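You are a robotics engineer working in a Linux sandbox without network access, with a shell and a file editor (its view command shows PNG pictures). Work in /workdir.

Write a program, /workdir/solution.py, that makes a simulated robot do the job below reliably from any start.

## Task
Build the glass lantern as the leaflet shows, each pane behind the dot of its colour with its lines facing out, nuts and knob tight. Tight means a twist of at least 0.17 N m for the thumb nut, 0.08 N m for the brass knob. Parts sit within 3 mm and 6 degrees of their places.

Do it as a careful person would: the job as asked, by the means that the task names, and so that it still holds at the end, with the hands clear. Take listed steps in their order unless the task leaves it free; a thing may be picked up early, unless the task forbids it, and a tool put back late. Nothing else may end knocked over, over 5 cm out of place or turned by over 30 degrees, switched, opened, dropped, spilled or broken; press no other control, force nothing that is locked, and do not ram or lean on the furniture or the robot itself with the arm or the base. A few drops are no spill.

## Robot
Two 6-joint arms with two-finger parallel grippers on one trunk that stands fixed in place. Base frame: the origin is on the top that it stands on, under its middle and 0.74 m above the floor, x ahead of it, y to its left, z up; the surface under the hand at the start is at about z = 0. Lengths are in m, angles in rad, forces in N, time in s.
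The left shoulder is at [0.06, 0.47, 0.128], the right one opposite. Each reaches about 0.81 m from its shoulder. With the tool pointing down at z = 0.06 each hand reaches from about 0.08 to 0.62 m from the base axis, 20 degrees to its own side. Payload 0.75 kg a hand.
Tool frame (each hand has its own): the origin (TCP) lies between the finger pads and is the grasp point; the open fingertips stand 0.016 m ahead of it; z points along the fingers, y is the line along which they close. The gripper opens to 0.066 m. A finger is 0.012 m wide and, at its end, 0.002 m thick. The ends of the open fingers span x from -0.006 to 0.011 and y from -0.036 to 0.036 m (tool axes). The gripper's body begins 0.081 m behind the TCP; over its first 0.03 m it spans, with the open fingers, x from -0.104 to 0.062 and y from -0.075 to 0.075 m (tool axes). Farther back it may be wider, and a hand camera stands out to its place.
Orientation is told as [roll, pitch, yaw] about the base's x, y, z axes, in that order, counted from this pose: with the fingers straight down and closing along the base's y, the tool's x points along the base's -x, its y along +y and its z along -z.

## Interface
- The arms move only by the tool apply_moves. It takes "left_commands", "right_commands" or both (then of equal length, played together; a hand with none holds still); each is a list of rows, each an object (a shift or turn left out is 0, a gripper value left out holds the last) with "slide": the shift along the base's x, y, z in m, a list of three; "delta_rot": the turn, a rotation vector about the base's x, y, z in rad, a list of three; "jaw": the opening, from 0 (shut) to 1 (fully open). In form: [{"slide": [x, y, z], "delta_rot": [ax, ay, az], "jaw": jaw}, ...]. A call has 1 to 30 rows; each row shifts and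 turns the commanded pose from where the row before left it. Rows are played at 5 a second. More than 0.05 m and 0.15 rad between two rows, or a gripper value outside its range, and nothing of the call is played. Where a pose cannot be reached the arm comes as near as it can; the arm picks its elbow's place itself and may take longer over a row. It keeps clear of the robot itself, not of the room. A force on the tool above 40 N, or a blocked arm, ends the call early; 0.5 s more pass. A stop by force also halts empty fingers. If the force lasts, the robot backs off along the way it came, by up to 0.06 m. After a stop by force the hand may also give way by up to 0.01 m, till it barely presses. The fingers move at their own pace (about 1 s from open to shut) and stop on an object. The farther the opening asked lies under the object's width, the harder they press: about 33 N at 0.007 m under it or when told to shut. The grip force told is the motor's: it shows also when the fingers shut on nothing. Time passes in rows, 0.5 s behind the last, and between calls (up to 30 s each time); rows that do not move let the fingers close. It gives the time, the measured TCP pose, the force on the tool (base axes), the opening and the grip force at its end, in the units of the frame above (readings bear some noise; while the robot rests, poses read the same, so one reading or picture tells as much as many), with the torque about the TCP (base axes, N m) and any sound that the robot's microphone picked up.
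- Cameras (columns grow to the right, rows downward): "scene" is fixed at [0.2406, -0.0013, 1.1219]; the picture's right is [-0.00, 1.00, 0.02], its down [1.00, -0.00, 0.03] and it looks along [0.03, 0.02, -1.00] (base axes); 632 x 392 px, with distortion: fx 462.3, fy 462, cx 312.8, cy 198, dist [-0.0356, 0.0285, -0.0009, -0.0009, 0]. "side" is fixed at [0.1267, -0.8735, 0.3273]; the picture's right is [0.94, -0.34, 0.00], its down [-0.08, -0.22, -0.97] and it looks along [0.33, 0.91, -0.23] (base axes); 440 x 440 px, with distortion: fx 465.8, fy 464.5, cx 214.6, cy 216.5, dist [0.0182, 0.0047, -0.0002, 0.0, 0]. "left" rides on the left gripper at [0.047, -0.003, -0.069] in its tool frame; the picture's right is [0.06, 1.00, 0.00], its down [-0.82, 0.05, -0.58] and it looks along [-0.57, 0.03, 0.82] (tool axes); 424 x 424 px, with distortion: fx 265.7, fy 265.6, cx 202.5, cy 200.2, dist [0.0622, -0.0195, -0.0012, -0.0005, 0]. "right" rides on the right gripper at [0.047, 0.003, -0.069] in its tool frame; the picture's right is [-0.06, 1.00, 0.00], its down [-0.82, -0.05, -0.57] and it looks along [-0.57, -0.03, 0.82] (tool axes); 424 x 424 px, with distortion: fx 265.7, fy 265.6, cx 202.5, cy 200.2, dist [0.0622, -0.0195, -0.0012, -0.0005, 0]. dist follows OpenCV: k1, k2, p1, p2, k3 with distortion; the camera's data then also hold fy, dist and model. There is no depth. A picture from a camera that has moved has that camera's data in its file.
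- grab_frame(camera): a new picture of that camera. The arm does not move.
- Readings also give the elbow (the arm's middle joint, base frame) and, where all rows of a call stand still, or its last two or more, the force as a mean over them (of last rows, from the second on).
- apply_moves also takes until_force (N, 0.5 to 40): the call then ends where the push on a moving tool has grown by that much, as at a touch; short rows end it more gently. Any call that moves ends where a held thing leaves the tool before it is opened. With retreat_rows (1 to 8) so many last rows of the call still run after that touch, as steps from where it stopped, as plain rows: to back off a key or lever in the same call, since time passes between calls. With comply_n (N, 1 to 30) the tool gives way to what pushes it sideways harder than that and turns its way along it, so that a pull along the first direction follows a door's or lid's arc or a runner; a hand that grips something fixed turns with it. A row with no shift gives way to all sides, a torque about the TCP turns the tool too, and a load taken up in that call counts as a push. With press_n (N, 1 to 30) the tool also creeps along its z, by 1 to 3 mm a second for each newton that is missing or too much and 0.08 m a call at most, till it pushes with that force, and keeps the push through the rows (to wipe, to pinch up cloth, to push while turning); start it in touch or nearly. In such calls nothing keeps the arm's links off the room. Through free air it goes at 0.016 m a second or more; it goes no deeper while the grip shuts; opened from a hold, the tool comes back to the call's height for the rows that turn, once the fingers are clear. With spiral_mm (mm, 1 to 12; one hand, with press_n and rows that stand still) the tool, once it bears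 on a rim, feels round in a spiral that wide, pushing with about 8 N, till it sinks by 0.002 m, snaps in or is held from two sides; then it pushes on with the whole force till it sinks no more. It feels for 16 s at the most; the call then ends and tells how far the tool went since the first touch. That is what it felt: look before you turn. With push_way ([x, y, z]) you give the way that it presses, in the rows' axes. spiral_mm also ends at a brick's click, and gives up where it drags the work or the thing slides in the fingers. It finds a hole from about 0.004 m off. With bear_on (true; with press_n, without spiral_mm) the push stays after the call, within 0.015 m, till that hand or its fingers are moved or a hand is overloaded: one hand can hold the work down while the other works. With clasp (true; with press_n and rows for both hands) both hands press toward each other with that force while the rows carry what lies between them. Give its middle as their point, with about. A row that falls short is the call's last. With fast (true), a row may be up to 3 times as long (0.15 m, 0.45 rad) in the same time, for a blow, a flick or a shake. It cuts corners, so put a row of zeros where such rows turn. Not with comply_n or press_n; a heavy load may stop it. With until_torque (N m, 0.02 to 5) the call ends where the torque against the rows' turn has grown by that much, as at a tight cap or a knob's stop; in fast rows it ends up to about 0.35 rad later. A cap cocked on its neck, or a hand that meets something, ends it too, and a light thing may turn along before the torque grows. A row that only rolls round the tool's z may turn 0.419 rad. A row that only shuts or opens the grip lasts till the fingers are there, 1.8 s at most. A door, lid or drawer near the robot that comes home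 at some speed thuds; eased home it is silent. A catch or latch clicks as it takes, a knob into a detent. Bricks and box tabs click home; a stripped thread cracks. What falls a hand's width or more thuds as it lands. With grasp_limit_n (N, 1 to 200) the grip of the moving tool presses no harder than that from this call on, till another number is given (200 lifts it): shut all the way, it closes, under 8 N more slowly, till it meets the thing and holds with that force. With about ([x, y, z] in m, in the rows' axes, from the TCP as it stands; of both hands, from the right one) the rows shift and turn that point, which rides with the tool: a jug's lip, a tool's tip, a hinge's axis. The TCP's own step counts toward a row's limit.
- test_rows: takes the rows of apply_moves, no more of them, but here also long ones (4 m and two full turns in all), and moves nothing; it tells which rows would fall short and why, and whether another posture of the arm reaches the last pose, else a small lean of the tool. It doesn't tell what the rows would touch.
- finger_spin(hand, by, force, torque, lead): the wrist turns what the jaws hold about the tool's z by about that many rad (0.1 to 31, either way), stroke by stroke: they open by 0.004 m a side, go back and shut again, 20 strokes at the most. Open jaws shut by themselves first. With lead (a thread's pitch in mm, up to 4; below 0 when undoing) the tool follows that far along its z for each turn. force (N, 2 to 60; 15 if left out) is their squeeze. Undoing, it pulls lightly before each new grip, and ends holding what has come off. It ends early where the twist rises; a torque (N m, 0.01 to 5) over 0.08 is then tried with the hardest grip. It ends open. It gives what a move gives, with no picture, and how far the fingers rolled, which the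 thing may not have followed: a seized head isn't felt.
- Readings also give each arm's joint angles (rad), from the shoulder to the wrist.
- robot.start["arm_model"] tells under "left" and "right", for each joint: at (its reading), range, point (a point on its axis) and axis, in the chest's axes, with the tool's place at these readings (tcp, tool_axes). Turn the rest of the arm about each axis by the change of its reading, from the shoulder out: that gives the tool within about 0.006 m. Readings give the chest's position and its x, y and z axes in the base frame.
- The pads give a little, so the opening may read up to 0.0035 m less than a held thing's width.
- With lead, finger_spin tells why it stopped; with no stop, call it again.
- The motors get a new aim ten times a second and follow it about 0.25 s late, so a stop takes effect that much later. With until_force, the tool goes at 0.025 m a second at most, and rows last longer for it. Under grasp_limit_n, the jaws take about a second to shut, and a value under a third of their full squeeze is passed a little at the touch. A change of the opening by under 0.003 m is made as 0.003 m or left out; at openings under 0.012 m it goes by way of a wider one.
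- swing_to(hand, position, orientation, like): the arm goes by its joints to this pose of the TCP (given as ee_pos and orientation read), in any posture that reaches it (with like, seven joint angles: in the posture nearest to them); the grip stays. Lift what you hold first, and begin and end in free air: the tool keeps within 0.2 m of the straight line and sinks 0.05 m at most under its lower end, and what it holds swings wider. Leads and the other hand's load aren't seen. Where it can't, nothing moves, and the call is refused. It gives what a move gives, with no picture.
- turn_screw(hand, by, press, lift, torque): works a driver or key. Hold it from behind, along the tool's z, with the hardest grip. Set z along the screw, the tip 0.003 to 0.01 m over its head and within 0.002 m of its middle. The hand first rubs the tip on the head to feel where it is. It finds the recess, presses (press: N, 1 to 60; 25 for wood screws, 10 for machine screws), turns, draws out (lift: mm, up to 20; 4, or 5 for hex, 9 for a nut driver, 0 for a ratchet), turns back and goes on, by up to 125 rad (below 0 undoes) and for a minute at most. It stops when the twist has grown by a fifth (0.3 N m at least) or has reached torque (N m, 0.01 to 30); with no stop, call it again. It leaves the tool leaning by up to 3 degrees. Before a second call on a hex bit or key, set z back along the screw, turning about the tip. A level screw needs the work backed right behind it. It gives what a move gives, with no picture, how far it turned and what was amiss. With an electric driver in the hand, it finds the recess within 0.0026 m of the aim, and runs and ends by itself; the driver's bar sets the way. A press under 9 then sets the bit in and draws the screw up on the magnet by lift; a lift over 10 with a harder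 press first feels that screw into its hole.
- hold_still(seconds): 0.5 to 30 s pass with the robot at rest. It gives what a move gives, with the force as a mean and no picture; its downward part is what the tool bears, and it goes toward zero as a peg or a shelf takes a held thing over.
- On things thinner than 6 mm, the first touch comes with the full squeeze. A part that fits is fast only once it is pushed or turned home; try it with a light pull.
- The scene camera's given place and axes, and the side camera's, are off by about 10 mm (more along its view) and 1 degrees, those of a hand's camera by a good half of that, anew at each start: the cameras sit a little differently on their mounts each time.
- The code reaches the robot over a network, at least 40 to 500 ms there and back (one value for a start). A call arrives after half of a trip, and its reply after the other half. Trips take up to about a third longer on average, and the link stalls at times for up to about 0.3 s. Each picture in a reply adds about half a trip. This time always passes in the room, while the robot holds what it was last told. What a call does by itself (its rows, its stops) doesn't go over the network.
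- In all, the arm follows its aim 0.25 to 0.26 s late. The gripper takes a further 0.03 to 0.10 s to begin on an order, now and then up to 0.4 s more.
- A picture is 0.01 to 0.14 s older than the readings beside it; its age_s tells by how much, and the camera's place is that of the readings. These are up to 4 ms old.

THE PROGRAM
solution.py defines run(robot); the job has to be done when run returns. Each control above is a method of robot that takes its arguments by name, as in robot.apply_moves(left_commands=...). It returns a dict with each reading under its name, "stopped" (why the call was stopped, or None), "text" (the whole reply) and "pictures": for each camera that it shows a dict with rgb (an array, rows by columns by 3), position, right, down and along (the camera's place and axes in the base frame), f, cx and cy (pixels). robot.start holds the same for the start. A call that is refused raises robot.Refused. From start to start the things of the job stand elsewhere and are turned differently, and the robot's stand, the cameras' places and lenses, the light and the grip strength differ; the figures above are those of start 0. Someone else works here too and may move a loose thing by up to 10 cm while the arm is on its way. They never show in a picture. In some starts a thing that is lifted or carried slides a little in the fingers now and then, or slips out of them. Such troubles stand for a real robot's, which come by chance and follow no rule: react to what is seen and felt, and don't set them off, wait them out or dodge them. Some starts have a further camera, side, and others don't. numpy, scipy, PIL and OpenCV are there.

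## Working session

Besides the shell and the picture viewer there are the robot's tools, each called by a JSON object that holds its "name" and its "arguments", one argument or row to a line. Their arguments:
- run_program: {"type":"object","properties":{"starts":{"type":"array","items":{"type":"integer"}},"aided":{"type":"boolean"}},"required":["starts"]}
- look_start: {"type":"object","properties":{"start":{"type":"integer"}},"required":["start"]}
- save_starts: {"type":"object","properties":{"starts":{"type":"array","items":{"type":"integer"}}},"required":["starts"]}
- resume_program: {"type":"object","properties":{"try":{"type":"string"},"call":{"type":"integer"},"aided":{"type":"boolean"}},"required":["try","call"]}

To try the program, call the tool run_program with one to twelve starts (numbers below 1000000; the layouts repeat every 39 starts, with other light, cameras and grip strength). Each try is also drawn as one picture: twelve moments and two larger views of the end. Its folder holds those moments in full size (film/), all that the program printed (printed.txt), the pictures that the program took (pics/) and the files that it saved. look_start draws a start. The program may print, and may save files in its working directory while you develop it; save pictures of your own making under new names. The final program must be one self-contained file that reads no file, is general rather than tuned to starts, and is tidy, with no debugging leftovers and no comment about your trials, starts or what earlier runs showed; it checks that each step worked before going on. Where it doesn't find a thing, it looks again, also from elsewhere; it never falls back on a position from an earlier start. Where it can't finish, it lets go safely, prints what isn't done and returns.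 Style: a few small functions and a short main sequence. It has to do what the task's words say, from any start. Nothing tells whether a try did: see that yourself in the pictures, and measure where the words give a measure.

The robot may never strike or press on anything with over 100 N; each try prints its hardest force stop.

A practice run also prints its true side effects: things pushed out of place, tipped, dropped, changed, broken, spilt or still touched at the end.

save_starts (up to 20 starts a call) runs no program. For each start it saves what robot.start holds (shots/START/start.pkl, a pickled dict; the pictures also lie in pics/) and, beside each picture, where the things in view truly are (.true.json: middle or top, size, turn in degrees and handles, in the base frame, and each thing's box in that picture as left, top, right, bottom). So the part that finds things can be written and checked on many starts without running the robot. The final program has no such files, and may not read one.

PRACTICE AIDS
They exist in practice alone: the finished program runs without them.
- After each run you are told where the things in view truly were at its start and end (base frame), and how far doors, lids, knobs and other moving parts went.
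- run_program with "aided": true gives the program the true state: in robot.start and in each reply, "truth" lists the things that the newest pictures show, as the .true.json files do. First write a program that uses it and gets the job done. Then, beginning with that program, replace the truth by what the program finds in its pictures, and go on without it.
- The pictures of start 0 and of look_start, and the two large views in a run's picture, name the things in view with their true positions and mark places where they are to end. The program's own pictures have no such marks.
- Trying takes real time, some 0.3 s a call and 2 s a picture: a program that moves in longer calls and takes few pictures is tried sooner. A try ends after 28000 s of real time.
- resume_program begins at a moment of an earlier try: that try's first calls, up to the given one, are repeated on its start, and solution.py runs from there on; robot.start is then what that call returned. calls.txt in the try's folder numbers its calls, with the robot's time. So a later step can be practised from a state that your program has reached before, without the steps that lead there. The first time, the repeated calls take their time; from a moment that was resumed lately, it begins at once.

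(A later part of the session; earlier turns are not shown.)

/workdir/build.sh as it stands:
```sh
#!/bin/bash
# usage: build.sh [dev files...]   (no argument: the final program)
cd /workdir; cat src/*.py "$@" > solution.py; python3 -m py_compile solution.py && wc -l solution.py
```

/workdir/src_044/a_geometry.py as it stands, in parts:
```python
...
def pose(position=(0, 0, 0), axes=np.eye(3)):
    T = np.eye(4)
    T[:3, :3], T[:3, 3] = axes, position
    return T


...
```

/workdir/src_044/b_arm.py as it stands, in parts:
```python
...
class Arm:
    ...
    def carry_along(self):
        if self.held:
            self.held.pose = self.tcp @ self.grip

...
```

```bash
cd /workdir && cat dev/hooks.py dev/dev.py dev/t1.py dev/t4.py; cat dryall.sh; cat src/b_arm.py
```

```text
# ================================================================ DEV
import pickle, base64, traceback, time, copy, zlib
np.set_printoptions(precision=4, suppress=True, linewidth=170)
LOG = []; REPLIES = []; CALLS = [0]
MM = np.array([1e3, 1e3, 1e3, 57.3, 57.3, 57.3])


class Proxy:
    def __init__(s, robot):
        s._r = robot; s.start = robot.start; s.Refused = robot.Refused

    def __getattr__(s, name):
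        if name.startswith('__'): raise AttributeError(name)
        f = getattr(s._r, name)

        def call(**kw):
            r = f(**kw); CALLS[0] += 1
            q = dict(r); q['pictures'] = {k: dict(p, rgb=cv2.imencode('.png', p['rgb'])[1]) for k, p in (r.get('pictures') or {}).items()}
            with open('replies.pkl', 'ab') as file: pickle.dump((CALLS[0], name, kw, q), file)
            REPLIES.append((CALLS[0], name, kw, dict(q, pictures={})))
            if r.get('stopped'): print('  [%d] STOP' % CALLS[0], name, r['stopped'])
            return r
        return call


def note(kind, **kw):
    LOG.append(dict(kind=kind, call=CALLS[0], **kw))


def dump(robot):
    pickle.dump(dict(log=LOG, replies=REPLIES, start=dict(robot.start)), open('log.pkl', 'wb'))


def truth(robot, word):
    return [(np.array(t['centre']), np.radians(t['yaw']), t['name']) for t in robot.start['truth'] if word in t['name']]


class _P(pickle.Pickler):
    def persistent_id(s, o):
        if isinstance(o, Proxy): return 'robot'
        if isinstance(o, type) and o.__name__ in ('Arm', 'Part', 'View', 'Bench', 'Solid', 'Shape') and globals().get(o.__name__) is o: return 'class ' + o.__name__
        if isinstance(o, np.ndarray) and o.size > 20000: return 'none'
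        return None


def checkpoint(name, state):
    import io
    f = io.BytesIO(); _P(f).dump(state); note('checkpoint', name=name, blob=zlib.compress(f.getvalue()))
    print('== checkpoint', name, 'call', CALLS[0])


def restore(robot, blob):
    import io
    u = pickle.Unpickler(io.BytesIO(zlib.decompress(blob)))
    u.persistent_load = lambda k: robot if k == 'robot' else None if k == 'none' else globals()[k[6:]]
    return u.load()


import sys as _sys
SKIP = globals().get('SKIP', ())
_O = {k: globals()[k] for k in 'run snap refit line_up plan spot_base read_table roll tighten find_lantern lane_for install shift_part study_base see_seated leave recover close_in adjust post_watcher lines_on match'.split()}


def err(G, T):
    return (np.r_[T[:3, 3] - G[:3, 3], six_of(T @ inv(G))[3:]] * MM).round(1)


def force(a):
    return np.round(a.reply[a.side + '_ft_force'], 1)


def snap(arm):
    v = _O['snap'](arm); note('view', tag=_sys._getframe(1).f_code.co_name, side=arm.side, q=arm.q, pose=v.pose, tcp=arm.tcp, opening=arm.opening); v.entry = LOG[-1]
    return v


def caller(n=2):
    f = _sys._getframe(n)
    while f.f_code.co_name in ('see_seated', 'is_seated', 'see_offset', '<lambda>', 'match'): f = f.f_back
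    return f.f_code.co_name


def refit(bench, views, part, *a, **k):
    T, share = _O['refit'](bench, views, part, *a, **k); tag = _sys._getframe(1).f_code.co_name[4:] + '/' + caller(3)
    n = [len(outline_in(view, part.shape, T, solids_of(p for p in bench.parts if p is not part))[0]) for view in views]
    note('fit', tag=tag, what=part.kind, T0=part.pose, T=T, share=share, n=n, view=views[0].entry, args=a, parts=[(p.kind, p.pose) for p in bench.parts if p is not part])
    print('  %d fit %s %s %.2f n%s' % (CALLS[0], tag, part.kind, share, n), *err(part.pose, T))
    return T, share


def adjust(views, parts, *a, **k):
    hits, H = _O['adjust'](views, parts, *a, **k); LAST[:] = hits
    return hits, H
LAST = []


def match(bench, views, body):
    part = body.things[0]; T0, B0, W0 = part.pose, bench.base.pose, views[1].pose; before = [(p.kind, p.pose, p.seated) for p in bench.parts]
    try: return _O['match'](bench, views, body)
    finally:
        S = locate(bench, part.seat); s, t = offset_of(part, S); hits = np.concatenate(LAST[1:]); M = upright(carry(S, part.seat.entry * Z))
        note('match', tag=caller(), what=part.kind, name=part.seat.name, index=bench.parts.index(part), before=before, after=[(p.kind, p.pose, p.seated) for p in bench.parts], W0=W0, body=body[1:], seat=S, entry=part.seat.entry,
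             views=[v.entry for v in views], poses=[v.pose for v in views], blinds=[[b.planes for b in v.blinds] for v in views], share=share_of(LAST[0]), lshare=share_of(hits))
        print('  %d M %s %.2f/%d L %.2f/%d' % (CALLS[0], caller(), share_of(LAST[0]), len(LAST[0]), share_of(hits), len(hits)), 'off', *(s * 1e3).round(1), '%.1f' % np.degrees(t), 'tilt', *err(S, part.pose)[3:5],
              '| part', *err(T0, part.pose)[:3], '| base', *err(B0, bench.base.pose)[[0, 1, 2, 5]], '| cam', *err(M, views[1].pose @ inv(W0) @ M)[:3])


def post_watcher(bench, arm, part):
    t = time.time(); _O['post_watcher'](bench, arm, part); w = bench.watcher; d = carry(locate(bench, part.seat), part.seat.entry * Z) - (w.tcp @ w.mount)[:3, 3]
    print('  %d WATCH %s d %.3f dip %.2f skew %.2f along %.2f lean %.2f' % (CALLS[0], w.side, norm(d), -np.arcsin(d[2] / norm(d)), wrap(bearing(d) - w.radial(part.pose[:3, 3])), heading(bearing(d)) @ arm.tcp[:3, 0], norm(lean_of(w.tcp))), '(%.1fs)' % (time.time() - t))


_feel = feel_down
def feel_down(arm, seat):
    ok = _feel(arm, seat); print('  %d FEEL' % CALLS[0], ok, *err(seat, arm.held.pose), force(arm)); return ok


def lines_on(view, T):
    m = _O['lines_on'](view, T); print('  %d LINES %.3f facing %.0f' % (CALLS[0], m, np.degrees(bearing(T[:3, 1])))); note('lines', view=view.entry, T=T, mark=m)
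    return m


def spot_base(view, guess):
    T, share, H = _O['spot_base'](view, guess); print('  %d spot %.2f' % (CALLS[0], share), *err(guess, T), 'at', T[:2, 3].round(3))
    note('fit', tag='spot', what='base', T0=guess, T=T, share=share, n=0, view=view.entry, parts=[])
    return T, share, H


def study_base(bench):
    _O['study_base'](bench); print('%d STUDIED' % CALLS[0], bench.base.pose[:2, 3], '%.0f' % np.degrees(bearing(bench.base.pose[:3, 0])), bench.dots)
    note('cal', cal=[(a.offsets, a.mount, a.bracket) for a in bench.arms], base=bench.base.pose)


def read_table(bench, survey):
    t = time.time()
    note('survey', views=[v.entry for v in survey.views], seated=[(p.kind, p.pose, p.colour) for p in bench.parts if p.seated]); e = LOG[-1]
    _O['read_table'](bench, survey)
    e['found'] = [(p.kind, p.pose, p.colour) for p in bench.parts if not p.seated]
    print('%d STOCK' % CALLS[0], {k: len(bench.loose(k)) + len(bench.seated(k)) - l.count for k, l in LOOKS.items() if len(bench.loose(k)) + len(bench.seated(k)) != l.count} or 'complete', '%.0fs' % (time.time() - t),
          *['%s(%d,%d,%d)' % (p.kind + 'L' * int(p.lying), *p.pose[:3, 3] * 1e3) for p in bench.parts if not p.seated and p.kind not in ('post', 'pane')])


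def line_up(bench, arm, probe):
    h = _O['line_up'](bench, arm, probe); seat = arm.held.seat; S = locate(bench, seat); s, t = offset_of(arm.held, S)
    print('  %d LINED probe' % CALLS[0], probe[:2].round(1), 'off', ((s - Z * seat.entry) * 1e3).round(2), 'turn %.1f' % np.degrees(t), 'tilt', err(S, arm.held.pose)[3:5], force(arm))
    return h


def plan(bench, part, *a):
    t = time.time(); w = _O['plan'](bench, part, *a)
    if w.arm: print('  %d plan %s %s %s cost %.2f lean %.2f q5 %.2f -> %.2f  (%.1fs)' % (CALLS[0], part.kind, part.colour or '', w.arm.side, w.cost, w.hold[2, 0], w.arm.joints(part.pose @ w.hold)[5], w.arm.joints(w.seat @ w.hold)[5], time.time() - t))
    else: print('  %d plan none' % CALLS[0], part.kind)
    return w


def roll(arm, angle, push, **k):
    q, T = arm.q, arm.tcp; ok = _O['roll'](arm, angle, push, **k)
    if angle: print('  %d roll %.2f did %.2f' % (CALLS[0], angle, arm.q[5] - q[5]), 'moved', ((arm.tcp - T)[:3, 3] * 1e3).round(1), 'torque %.2f' % arm.reply[arm.side + '_wrist_torque'][2], force(arm), arm.opening)
    return ok


def tighten(arm, stroke, thread):
    c, T, q0, ok = CALLS[0], arm.tcp, arm.q[5], None
    try: ok = _O['tighten'](arm, stroke, thread); return ok
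    finally: print('  %d TIGHT' % CALLS[0], ok, 'push %.0f did %.2f/%.2f' % (thread.push, arm.q[5] - q0, stroke), 'moved', *((arm.tcp - T)[:3, 3] * 1e3).round(1), 'w %.1f' % (arm.opening * 1e3), 'M', *['%.0f' % (100 * q[arm.side + '_wrist_torque'][2]) for n, _, _, q in REPLIES[c + 1:]])


def find_lantern(bench, survey):
    T = bench.base.pose; t = time.time(); _O['find_lantern'](bench, survey); print('  %d LANTERN' % CALLS[0], *err(T, bench.base.pose), '%.0fs' % (time.time() - t))


def close_in(bench, arm, part, hold, *a):
    try: _O['close_in'](bench, arm, part, hold, *a)
    finally: print('  %d grip %s opening %.4f' % (CALLS[0], part.kind, arm.opening), 'off', *err(np.eye(4), inv(part.pose @ hold) @ arm.tcp)[:3], 'h %.1f' % (offset_of(part, locate(bench, part.seat))[0][2] * 1e3) if part.seated else '')


def see_seated(bench, arm, part):
    share = _O['see_seated'](bench, arm, part)
    if _sys._getframe(2).f_code.co_name == 'leave':
        s, t = offset_of(part, locate(bench, part.seat)); print('%d RESULT' % CALLS[0], part.seat.name, (s * 1e3).round(1), '%.1f deg, share %.2f' % (np.degrees(t), share))
    return share


def lane_for(bench):
    l = _O['lane_for'](bench); print('%d LANE' % CALLS[0], l[0, :2].round(3), l[10, :2].round(3), l[-1, :2].round(3), 'over %.3f -> %.3f' % (overreach(bench, l[0]), overreach(bench, l[-1])), 'room %.3f' % (bench.room(l, *[p for p in bench.parts if p.pose[2, 3] < .006]).min() - BASE_RADIUS))
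    return l


def shift_part(bench, way):
    part = way.part; p = part.pose[:2, 3].copy(); _O['shift_part'](bench, way); print('%d SHIFTED' % CALLS[0], part.kind, 'lying' * int(part.lying), p.round(3), part.pose[:2, 3].round(3))


_settle = settle
def settle(bench, arm, part):
    print('%d SETTLE' % CALLS[0], part.seat.name); _settle(bench, arm, part)


def install(bench, seat):
    if seat.kind in SKIP: return
    print('%d ----' % CALLS[0], seat.name); _O['install'](bench, seat)


def recover(bench, *a):
    print('%d RECOVER' % CALLS[0]); _O['recover'](bench, *a)


def run(robot):
    robot = Proxy(robot)
    try: _O['run'](robot)
    except Exception: traceback.print_exc(file=_sys.stdout, limit=-4)
    dump(robot)
    print('%d END' % CALLS[0])


_feel = feel_down
def feel_down(arm, seat):
    ok = _feel(arm, seat); print('  %d FEEL' % CALLS[0], ok, *err(seat, arm.held.pose), force(arm)); return ok


def lay(bench, part):
    arm = bench.nearer_arm(part.pose); hold = hold_of(part.kind, 0, 0.85, 0.011)
    toppled = pose(0.012 * Z, rot(Y * np.pi / 2)) @ pose(-0.6 * LOOKS[part.kind].top * Z)
    cost = lambda T: strain(arm, T @ hold, 0.03) + crowding(bench, arm, part, T @ hold, 0.047)
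    part.pose = min(turns_on(part.pose, part, 12), key=cost)
    seats = sorted([upright(part.pose[:3, 3] * [1, 1, 0], y) @ toppled for y in np.arange(12) * np.pi / 6], key=cost)
    print('LAY', part.kind, cost(part.pose), cost(seats[0]))
    take(bench, Plan(0, arm, part, hold, seats[0]))
    try: set_down(bench, arm, seats[0]); print('LAID BUT SEEN STANDING')
    except Trouble as t: print('laid:', t)


def attempt(bench, f, *a):
    try: f(bench, *a); return True
    except Trouble as t:
        print('%d Trouble:' % CALLS[0], t); free_hands(bench)
        for arm in bench.arms:
            if arm.held: put_away(bench, arm)
        take_stock(bench)


def back(bench, seat):
    print('%d ---- back' % CALLS[0], seat.name); fetch(bench, seat); arm = bench.builder
    travel(bench, arm, over_seat(bench, arm, 0.15)); free_hands(bench); put_away(bench, arm)


def run(robot):
    robot = Proxy(robot)
    try:
        bench = Bench(robot); persist(bench, place_base); seats = seats_of(bench.dots)
        for kind in BRASS:
            part = min(bench.loose(kind), key=lambda p: p.pose[2, 3]); arm = bench.nearer_arm(part.pose)
            print('%d ---- lay' % CALLS[0], kind)
            if attempt(bench, shift_part, part, lambda s: 10 * abs(arm.span(s) - 0.42) + 10 * (0.09 - bench.room(s, part)).clip(0)): attempt(bench, lay, part)
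        take_stock(bench)
        for kind in BRASS:
            for part in bench.loose(kind):
                if part.lying: print('%d ---- stand' % CALLS[0], kind); attempt(bench, shift_part, part, stretch_of(bench.nearer_arm(part.pose)))
        for seat in seats[8:12] + [seats[2], seats[14]]: attempt(bench, back, seat)
        withdraw(bench)
    except Exception: traceback.print_exc(file=_sys.stdout, limit=-4)
    dump(robot); print('%d END' % CALLS[0], ' ' * 1500)


ONCE = set()
def once(*key):
    new = key not in ONCE; ONCE.add(key); return new


_start_thread = start_thread
def start_thread(bench, arm):
    if arm.held.kind == 'knob' and once('early'): raise Trouble('pretended early')
    _start_thread(bench, arm)
    if once(arm.held.kind):
        print('%d SABOTAGE trouble on the thread' % CALLS[0]); raise Trouble('pretended')


_install = install
def install(bench, seat):
    if seat.kind in ('cup', 'candle', 'pane') or seat.name in ('thumb nut 2', 'thumb nut 3'): return
    _install(bench, seat)
export OMP_NUM_THREADS=1 OPENBLAS_NUM_THREADS=1; (./py tmp/dry.py $(seq ${1:-}00 2 ${1:-}38) > tmp/o1.txt 2>&1 &  ./py tmp/dry.py $(seq ${1:-}01 2 ${1:-}38) > tmp/o2.txt 2>&1; wait); cat tmp/o1.txt tmp/o2.txt | sed 's/0 SHIFTED \([a-z]*\) \[[^]]*\] \[[^]]*\]/\1/g; s/missing {} | //; s/ | / /g; s/ rows.*//' > tmp/o3.txt;  grep -v "Tr\|UNR" tmp/o3.txt | tr '\n' ';'; echo; grep "Tr\|UNR" tmp/o3.txt | cut -c1-400 | head -8


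# ---------------------------------------------------------------- the arms

JOINT_LOW = np.array([-3.0, -1.5, 0.2, -2.8, 0.3, -3.02])
JOINT_HIGH = np.array([3.0, 1.36, 2.8, 2.8, 2.12, 3.02])
WRIST_REACH = 0.595
OPEN = 0.066
FINGER = Solid([(x * half, y, z) for half, ys, z in [(0.0065, (0, 0.002), 0.016), (0.03, (0.002, 0.025), -0.048),
                                                     (0.022, (0.002, 0.028), -0.081)] for x in (-1, 1) for y in ys])
HAND = [box((-0.033, 0.033), (-0.078, 0.078), (-0.112, -0.081)),
        box((-0.045, 0.045), (-0.05, 0.05), (-0.24, -0.112)),
        box((0.03, 0.063), (-0.013, 0.013), (-0.11, -0.066)),
        box((-0.105, -0.03), (-0.025, 0.025), (-0.15, -0.09))]
HAND_POINTS = np.vstack([FINGER.points * [side, side, 1] + side * 0.03 * Y for side in (1, -1)] + [part.points for part in HAND])


def fingers(T, opening):
    return [FINGER.at(T @ pose(side * opening / 2 * Y, np.diag([side, side, 1]))) for side in (1, -1)]


def hand(T, opening):
    return fingers(T, opening) + [solid.at(T) for solid in HAND]


def friction(q):
    """The middle and the half width of the band within which a joint does not follow its command."""
    forearm = np.sin(q[1] + q[2])
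    load = np.sin(q[1]) + forearm
    return (np.array([0, 3.8 * forearm - 18 * load, -6.8 * forearm, 0, 0, 0]) / 1000,
            np.array([2.2, 4.3 + 10.5 * load, 8.5, 1.7, 4.5, 2]) / 1000)


def give(q):
    """How far the commands must lie beyond the joints for each newton that the upright tool pushes down with."""
    forearm = np.sin(q[1] + q[2])
    return np.array([0, np.sin(q[1]) + forearm, forearm, 0, 0, 0]) * 0.0023


def rows_between(A, B):
    slide, turn = B[:3, 3] - A[:3, 3], six_of(B @ inv(A))[3:]
    count = 1 + int(max(norm(slide) / 0.048, norm(turn) / 0.145))
    return [{"slide": list(slide / count), "delta_rot": list(turn / count)} for _ in range(count)]


class Arm:
    """One arm, moved in true poses: its joint offsets and its friction are made up for here."""

    def __init__(self, robot, side):
        self.robot, self.side = robot, side
        model = robot.start["arm_model"][side]
        chain = np.vstack([np.array(model["point"])[[1, 3, 5]], model["tcp"]])
        self.shoulder = chain[0] + robot.start["chest position"]
        self.links = norm(np.diff(chain, axis=0), axis=1)
        self.feet = [lathe([(0.117, 0), (0.117, 0.07), (0.09, 0.095)], self.shoulder * [1, 1, 0], 24),
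                     lathe([(0.058, 0), (0.058, 0.075)], sides=24)]
        self.offsets, self.shift = np.zeros(6), np.zeros(3)
        self.sightings = []
        self.held = None
        self.grip = None
        self.read(robot.start)
        self.bracket = inv(self.tcp) @ camera_pose(robot.start["pictures"][side])
        self.mount = self.bracket
        self.aim = self.resting_aim

    def forward(self, q):
        T = pose(self.shoulder, rot(Z * q[0]) @ rot(Y * q[1])) @ pose(Z * self.links[0], rot(Y * q[2]))
        return T @ pose(Z * self.links[1], rot(Z * q[3]) @ rot(Y * q[4])) @ pose(Z * self.links[2], rot(Z * q[5]))

    def wrist(self, T):
        return T[:3, 3] - self.links[2] * T[:3, 2] - self.shoulder

    def joints(self, T):
        wrist, (upper, fore, _) = self.wrist(T), self.links
        elbow = np.arccos(np.clip((wrist @ wrist - upper ** 2 - fore ** 2) / (2 * upper * fore), -1, 1))
        pitch = np.arctan2(norm(wrist[:2]), wrist[2]) - np.arctan2(fore * np.sin(elbow), upper + fore * np.cos(elbow))
        M = (rot(Z * bearing(wrist)) @ rot(Y * (pitch + elbow))).T @ T[:3, :3]
        return np.array([bearing(wrist), pitch, elbow, np.arctan2(M[1, 2], M[0, 2]),
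                         np.arccos(np.clip(M[2, 2], -1, 1)), np.arctan2(M[2, 1], -M[2, 0])])

    def readings_for(self, T):
        return wrap(self.joints(T) - self.offsets)

    def reaches(self, T):
        """Whether the joints allow a pose, and the robot does not take it to be too near the arm's foot or the trunk's."""
        q = self.readings_for(T)
        for foot in self.feet:
            if foot.distance(T[:3, 3]) < 0.1 and foot.distance(carry(self.forward(q), HAND_POINTS)).min() < 0:
                return False
        return norm(self.wrist(T)) < WRIST_REACH + 0.001 and (JOINT_LOW < q).all() and (q < JOINT_HIGH).all()

    def within_reach(self, T, pivot=None):
        """The pose, tipped about the pivot just as far as the arm's length and the bend of its wrist need."""
        pivot = T[:3, 3] if pivot is None else pivot
        for _ in range(40):
            wrist = self.wrist(T)
            excess = norm(wrist) - WRIST_REACH
            if excess > 1e-4:
                gain = np.cross(wrist / norm(wrist), wrist + self.shoulder - pivot) * [1, 1, 0]
                T = turned_about(T, pivot, gain / norm(gain) * min(0.05, excess / norm(gain)))
                continue
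            q = self.joints(T)
            overbent = q[4] - self.offsets[4] - JOINT_HIGH[4]
            if overbent < 0:
                break
            T = turned_about(T, pivot, T[:3, :3] @ rot(-q[5] * Z) @ Y * -min(0.05, overbent + 0.002))
        return T

    def span(self, points):
        """The level distance from the shoulder."""
        return norm((points - self.shoulder)[..., :2], axis=-1)

    def radial(self, position):
        return bearing(position - self.shoulder)

    @property
    def tcp(self):
        return self.forward(self.q + self.offsets)

    @property
    def resting_aim(self):
        """About where the robot itself sets the joints' commands, at the start and after a stop."""
        return self.q + 1.2 * friction(self.q)[0]

    def read(self, reply):
        axes = Rotation.from_euler("xyz", reply[self.side + "_orientation"]).as_matrix() @ DOWN
        self.reading = pose(reply[self.side + "_ee_pos"], axes)
        self.q = self.joints(pose(self.shift) @ self.reading)
        self.opening = reply[self.side + "_gripper_width"]
        self.reply = reply
        self.carry_along()

    def carry_along(self):
        if self.held:
            self.held.pose = self.tcp @ self.grip

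    def attitude(self, T):
        """A pose as position, lean and an azimuth that counts whole turns the way the wrist joint does."""
        lean, q = lean_of(T), self.readings_for(T)
        azimuth = bearing((rot(-lean) @ T[:3, :3] @ DOWN)[:, 0])
        return np.r_[T[:3, 3], lean, q[0] - q[5] + wrap(azimuth - q[0] + q[5])]

    def line(self, A, B, stride=0.035):
        """Evenly spaced poses from A (left out) to B."""
        a, b = self.attitude(A), self.attitude(B)
        count = 1 + int(max(norm((b - a)[:3]) / stride, norm((b - a)[3:]) / 0.12))
        return [self.within_reach(pose(s[:3], tool_axes(s[6], s[3:6]))) for s in np.linspace(a, b, count + 1)[1:]]

    def command(self, rows, **options):
        try:
            self.read(self.robot.apply_moves(**{self.side + "_commands": rows}, **options))
        except self.robot.Refused as refusal:
            self.aim = self.resting_aim
            raise Trouble(refusal) from refusal
        if self.reply["stopped"] or "out of reach" in self.reply["text"]:
            self.aim = self.resting_aim
            return False
        return True

    def play(self, aims, opening=None, pause=1, **options):
        """Takes the joints' commands through the aims; tells whether nothing stopped it."""
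        rows = []
        for aim in aims:
            rows += rows_between(self.forward(self.aim), self.forward(aim))
            self.aim = aim
        rows += [{"slide": [0, 0, 0]} for _ in range(pause)]
        if opening is not None:
            rows[0]["jaw"] = opening / OPEN
        return all(self.command(rows[first:first + 30], **options) for first in range(0, len(rows), 30))

    def follow(self, path, opening=None, learn=0.3):
        """Moves through the poses, and learns this share of what the arm is left off the last one."""
        aims, q = [], self.q
        for T in path:
            goal = self.readings_for(T)
            sag, band = friction(goal)
            aims.append(goal + sag + np.clip(20 * (goal - q), -band, band))
            q = (q + goal) / 2
        if not self.play(aims, opening):
            raise Trouble(self.reply["stopped"] or "the %s arm does not get there" % self.side)
        self.aim = self.aim - learn * (goal - self.q)

    def go(self, *goals, stride=0.035, **options):
        """Moves in straight lines through the goals, easing into the last."""
        path = [self.tcp]
        for goal in goals:
            path += self.line(path[-1], goal, stride)
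        a, b = self.attitude(path[-2]), self.attitude(path[-1])
        if norm(a - b) > 0.008:
            path[-1:-1] = [pose(s[:3], tool_axes(s[6], s[3:6])) for s in (b + 0.4 * (a - b), b + 0.1 * (a - b))]
        self.follow(path[1:], **options)

    def alight(self, T):
        """Comes down on a pose from above, the last of the way by what the readings show to be left, unless it is blocked."""
        self.go(*[self.within_reach(lifted(T, height)) for height in (0.01, 0.0025)], stride=0.01)
        for _ in range(5):
            lagging = 0.0009 < (self.tcp - T)[2, 3] < 0.008 and self.reply[self.side + "_ft_force"][2] < 16
            if not lagging or not self.play([self.aim + 0.8 * (self.readings_for(T) - self.q)]):
                break

    def relax(self):
        """Takes back any push, by commanding the pose that the arm is in."""
        self.play([self.q + friction(self.q)[0]])

    def jaws(self, opening, force=None):
        limit = {} if force is None else {"grasp_limit_n": force}
        self.command([{"jaw": opening / OPEN}], **limit)
```

```bash
cd /workdir && cp -r src src_045 && cat > dev/t5.py <<'E'


ONCE = set()
def once(*key):
    new = key not in ONCE; ONCE.add(key); return new


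_take = take
def take(bench, way):
    if way.part.kind == 'pane' and once(way.part.colour):
        d = [0.016, -0.02, 0.009, -0.014, 0.02, -0.01][len(ONCE) - 1]
        print('%d SABOTAGE off-centre grip' % CALLS[0], d)
        _take(bench, way._replace(hold=pose(d * X) @ way.hold))
        way.arm.grip = way.arm.grip @ pose(d * X); way.arm.carry_along()
    else: _take(bench, way)


_install = install
def install(bench, seat):
    if seat.kind in ('post', 'pane'): _install(bench, seat)
E
./build.sh dev/hooks.py dev/dev.py dev/t5.py
```

```text
2433 solution.py
```

{"name": "run_program", "arguments": {
  "starts": [232,237],
  "aided": true
}}

```text
start 232: the program ran to its end; ended at 2156 s after 1144 calls; force stops 0; side effects: none; picture: runs/046_start232/film.png
truly, at the start (base frame, m): slate lantern base middle [0.307, -0.063, 0.072], turned -175.0 degrees; grooved post middle [0.258, 0.313, 0.067], turned 18.0 degrees; grooved post middle [0.278, 0.251, 0.067], turned 18.0 degrees; grooved post middle [0.297, 0.189, 0.067], turned 18.0 degrees; grooved post middle [0.315, 0.331, 0.067], turned 18.0 degrees; grooved post middle [0.335, 0.269, 0.067], turned 18.0 degrees; grooved post middle [0.354, 0.208, 0.067], turned 18.0 degrees; red pane middle [0.271, -0.325, 0.062], turned 143.0 degrees; orange pane middle [0.343, -0.228, 0.062], turned 143.0 degrees; yellow pane middle [0.224, -0.389, 0.062], turned 143.0 degrees; green pane middle [0.319, -0.261, 0.062], turned 143.0 degrees; blue pane middle [0.247, -0.357, 0.062], turned 143.0 degrees; purple pane middle [0.295, -0.293, 0.062], turned 143.0 degrees; glass candle cup middle [0.192, -0.513, 0.016], turned -148.0 degrees; votive candle middle [0.627, -0.364, 0.025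], turned -161.0 degrees; top ring middle [0.524, 0.285, 0.02], turned -108.0 degrees
truly, at the end (base frame, m): slate lantern base middle [0.233, -0.043, 0.072], turned 166.0 degrees; grooved post middle [0.303, -0.06, 0.073], turned -15.0 degrees; grooved post middle [0.184, -0.096, 0.073], turned -132.0 degrees; grooved post middle [0.212, 0.026, 0.073], turned 105.0 degrees; grooved post middle [0.282, 0.008, 0.073], turned 46.0 degrees; grooved post middle [0.253, -0.112, 0.073], turned -75.0 degrees; grooved post middle [0.163, -0.026, 0.073], turned 167.0 degrees; red pane middle [0.247, 0.016, 0.075], turned 166.0 degrees; orange pane middle [0.188, 0.0, 0.075], turned -133.0 degrees; yellow pane middle [0.173, -0.061, 0.075], turned -73.0 degrees; green pane middle [0.218, -0.103, 0.075], turned -14.0 degrees; blue pane middle [0.278, -0.086, 0.075], turned 46.0 degrees; purple pane middle [0.293, -0.026, 0.075], turned 107.0 degrees; glass candle cup middle [0.192, -0.513, 0.016], turned -148.0 degrees; votive candle middle [0.627, -0.364, 0.025], turned -161.0 degrees; top ring middle [0.524, 0.285, 0.02], turned -108.0 degrees
6/94 L 0.85/606 off -1.4 0.1 91.8 -0.1 tilt -0.2 -0.3 | part 0.1 -0.3 0.4 | base -0.1 0.3 0.2 0.0 | cam -0.1 0.3 0.3
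  1087 M lower 0.87/86 L 0.87/587 off -0.2 -0.6 74.5 -0.2 tilt 0.0 -0.3 | part -0.0 0.1 0.2 | base 0.3 0.4 0.0 0.3 | cam 0.4 0.3 0.1
  1090 M lower 0.66/19 L 0.85/516 off 0.3 -0.6 1.9 -0.2 tilt 0.2 -0.2 | part -0.3 0.3 0.8 | base -0.4 0.3 -0.1 0.2 | cam -0.3 -0.2 -0.1
  1094 M leave 0.87/63 L 0.89/723 off 0.0 -0.5 -0.0 0.5 tilt -0.0 0.0 | part 0.4 0.2 -0.1 | base 0.2 -0.6 -0.1 -0.7 | cam 0.1 -0.2 -0.3
1094 RESULT yellow pane [ 0.  -0.5 -0. ] 0.5 deg, share 0.87
1095 ---- green pane
  1099 fit _lines/fetch pane 0.77 n[80] -2.6 -2.6 -1.7 -0.0 -0.0 -0.0
  1099 LINES 0.559 facing 54
  1102 fit _lines/fetch pane 0.78 n[80] 1.1 1.3 -1.3 0.0 0.0 -0.0
  1102 LINES 0.019 facing -126
  1102 plan pane green right cost 0.39 lean 0.00 q5 1.31 -> -1.76  (0.2s)
1102 SABOTAGE off-centre grip -0.01
  1104 fit loose/take pane 0.82 n[96] -0.2 -0.7 -0.2 0.0 -0.0 -0.3
  1107 fit loose/close_in pane 0.75 n[96] -0.3 -0.2 0.1 -0.0 -0.0 -0.2
  1110 fit loose/close_in pane 0.66 n[96] 0.0 0.2 -0.1 0.0 -0.0 -0.1
  1111 grip pane opening 0.0050 off 0.0 -0.1 0.7 
  1115 WATCH left d 0.224 dip 0.30 skew -0.25 along 0.24 lean 0.77 (2.6s)
  1117 M hover 0.51/113 L 0.88/788 off 0.3 -1.4 134.6 -0.1 tilt -0.2 0.1 | part 0.2 -0.1 0.6 | base -0.4 -0.5 -0.4 0.1 | cam -0.5 0.5 -0.6
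  1117 M hover 0.89/111 L 0.88/817 off 11.6 -1.4 134.7 0.1 tilt -0.1 0.7 | part -1.3 0.3 0.1 | base 0.0 -0.0 0.0 0.0 | cam 0.1 -0.0 0.0
  1120 M line_up 0.94/103 L 0.88/696 off -2.6 0.3 104.3 0.1 tilt -0.2 -0.6 | part 0.4 -0.0 0.6 | base 0.2 0.1 0.5 0.1 | cam 0.3 0.1 0.5
  1123 M line_up 0.86/108 L 0.88/725 off -0.1 -0.5 102.4 -0.0 tilt -0.3 -0.6 | part 0.2 -0.4 -0.6 | base -0.6 -0.1 0.1 0.0 | cam -0.5 -0.1 -0.0
  1123 LINED probe [0. 0.] off [-0.13 -0.46  1.03] turn -0.0 tilt [-0.3 -0.6] [5.4 9.9 5.5]
  1126 M lower 0.91/90 L 0.88/681 off -0.3 -0.3 91.2 -0.1 tilt -0.0 -0.5 | part -0.2 0.2 0.4 | base 0.3 0.1 0.1 -0.0 | cam 0.3 0.1 0.1
  1129 M lower 0.93/80 L 0.88/678 off -0.5 -0.4 72.9 0.1 tilt 0.3 -0.1 | part 0.0 0.2 0.2 | base -0.1 0.2 -0.4 0.0 | cam -0.1 0.3 -0.4
  1132 M lower 0.91/11 L 0.82/594 off -0.8 -1.3 -0.3 0.0 tilt 0.2 -0.8 | part 1.0 0.1 -1.5 | base 0.4 0.5 0.0 -0.2 | cam 0.2 0.5 0.1
  1136 M leave 0.85/61 L 0.86/694 off 0.0 -0.9 -0.1 -0.2 tilt -0.0 0.0 | part -0.1 0.3 -1.1 | base -0.3 -0.5 -1.0 0.0 | cam -0.3 -0.6 -1.1
1136 RESULT green pane [ 0.  -0.9 -0.1] -0.2 deg, share 0.85
1144 END

start 237: the program ran to its end; ended at 2426 s after 1155 calls; force stops 0; side effects: none; picture: runs/046_start237/film.png
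truly, at the start (base frame, m): slate lantern base middle [0.281, -0.025, 0.072], turned 87.0 degrees; grooved post middle [0.213, 0.29, 0.067], turned 33.0 degrees; grooved post middle [0.248, 0.236, 0.067], turned 33.0 degrees; grooved post middle [0.284, 0.181, 0.067], turned 33.0 degrees; grooved post middle [0.263, 0.323, 0.067], turned 33.0 degrees; grooved post middle [0.298, 0.269, 0.067], turned 33.0 degrees; grooved post middle [0.334, 0.214, 0.067], turned 33.0 degrees; red pane middle [0.226, -0.356, 0.062], turned -158.0 degrees; orange pane middle [0.181, -0.245, 0.062], turned -158.0 degrees; yellow pane middle [0.256, -0.431, 0.062], turned -158.0 degrees; green pane middle [0.196, -0.282, 0.062], turned -158.0 degrees; blue pane middle [0.241, -0.394, 0.062], turned -158.0 degrees; purple pane middle [0.211, -0.319, 0.062], turned -158.0 degrees; glass candle cup middle [0.452, -0.451, 0.016], turned 168.0 degrees; votive candle middle [0.391, -0.205, 0.025], turned -148.0 degrees; top ring middle [0.58, 0.27, 0.02], turned -108.0 degrees
truly, at the end (base frame, m): slate lantern base middle [0.231, -0.038, 0.072], turned 83.0 degrees; grooved post middle [0.298, -0.01, 0.073], turned 21.0 degrees; grooved post middle [0.222, -0.109, 0.073], turned -98.0 degrees; grooved post middle [0.165, -0.065, 0.073], turned -157.0 degrees; grooved post middle [0.24, 0.033, 0.073], turned 84.0 degrees; grooved post middle [0.287, -0.082, 0.073], turned -38.0 degrees; grooved post middle [0.174, 0.006, 0.073], turned 144.0 degrees; red pane middle [0.292, -0.047, 0.075], turned 82.0 degrees; orange pane middle [0.073, -0.29, 0.029], turned -157.0 degrees; yellow pane middle [0.256, -0.431, 0.062], turned -158.0 degrees; green pane middle [0.196, -0.282, 0.062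], turned -158.0 degrees; blue pane middle [0.241, -0.394, 0.062], turned -158.0 degrees; purple pane middle [0.211, -0.319, 0.062], turned -158.0 degrees; glass candle cup middle [0.452, -0.451, 0.016], turned 168.0 degrees; votive candle middle [0.391, -0.205, 0.025], turned -148.0 degrees; top ring middle [0.58, 0.27, 0.02], turned -108.0 degrees
,14) cap(436,-353,0) candle(390,-209,1) cup(449,-455,0) nut(202,202,14) nut(170,251,14) nut(229,170,12) knob(555,-358,0)
905 ---- orange pane
  907 fit _lines/fetch pane 0.78 n[80] -1.0 1.4 -0.4 0.0 0.0 -0.0
  907 LINES 0.015 facing -69
  910 fit _lines/fetch pane 0.94 n[50] 0.7 -1.6 -0.9 0.0 -0.0 -0.0
  910 LINES 0.554 facing 111
  910 plan pane orange right cost 0.98 lean 0.00 q5 -0.19 -> 1.82  (0.2s)
  912 fit loose/take pane 0.99 n[70] -0.0 0.1 -0.7 0.0 0.0 -0.3
Trouble: the pane is no longer as it was seen
912 RECOVER
  984 LANTERN -0.3 0.0 -0.6 -0.0 0.0 -0.0 1s
984 STOCK complete 26s ring(579,265,12) cap(436,-353,0) candle(390,-209,0) cup(449,-454,0) nut(169,253,14) nut(229,170,14) nut(202,203,15) knob(555,-358,0)
984 ---- orange pane
  986 fit _lines/fetch pane 0.78 n[80] -0.5 1.1 -1.0 -0.0 -0.0 -0.0
  986 LINES 0.009 facing -68
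  989 fit _lines/fetch pane 0.95 n[50] 0.9 -1.3 -1.9 0.0 -0.0 -0.0
  989 LINES 0.527 facing 112
  989 plan pane orange right cost 0.94 lean 0.00 q5 -0.19 -> 1.82  (0.2s)
  991 fit loose/take pane 0.99 n[70] 0.1 0.1 -1.2 0.0 0.0 -0.4
Trouble: the pane is no longer as it was seen
991 RECOVER
  1063 LANTERN 0.2 -0.1 0.2 0.0 -0.0 -0.1 1s
1063 STOCK complete 27s ring(580,264,12) cap(436,-353,0) candle(390,-209,0) cup(449,-455,-1) nut(169,253,13) nut(229,169,13) nut(202,203,14) knob(555,-358,0)
1063 ---- orange pane
  1065 fit _lines/fetch pane 0.14 n[80] -0.3 -1.7 -0.9 0.0 -0.0 -0.0
  1065 LINES 0.003 facing -65
  1068 fit _lines/fetch pane 0.33 n[96] 0.5 2.2 1.1 0.0 0.0 -0.0
  1068 LINES 0.006 facing 115
  1068 plan pane orange right cost 0.72 lean 0.00 q5 0.97 -> 1.82  (0.2s)
  1070 fit loose/take pane 0.34 n[70] -2.2 2.8 -4.2 -0.0 -0.0 1.5
Trouble: the pane is no longer as it was seen
1070 RECOVER
  1142 LANTERN -0.1 -0.0 -0.4 0.0 0.0 0.1 1s
1142 STOCK complete 29s ring(579,264,11) cap(435,-353,1) candle(390,-209,1) cup(449,-454,0) nut(202,203,14) nut(228,170,15) nut(169,252,13) knob(555,-358,0)
1142 ---- orange pane
  1144 fit _lines/fetch pane 0.81 n[80] -1.9 1.7 -2.7 0.0 -0.0 0.0
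  1144 LINES 0.011 facing -69
  1147 fit _lines/fetch pane 1.00 n[50] 0.5 -1.2 -2.2 0.0 -0.0 0.0
  1147 LINES 0.674 facing 111
  1147 plan pane orange right cost 0.96 lean 0.00 q5 0.42 -> 1.82  (0.2s)
  1149 fit loose/take pane 0.93 n[70] 0.1 0.7 -3.0 -0.0 -0.0 0.7
Trouble: the pane is no longer as it was seen
Not done: orange pane, yellow pane, green pane, blue pane, purple pane, top ring, thumb nut 1, thumb nut 2, thumb nut 3, cap, knob
1155 END
```

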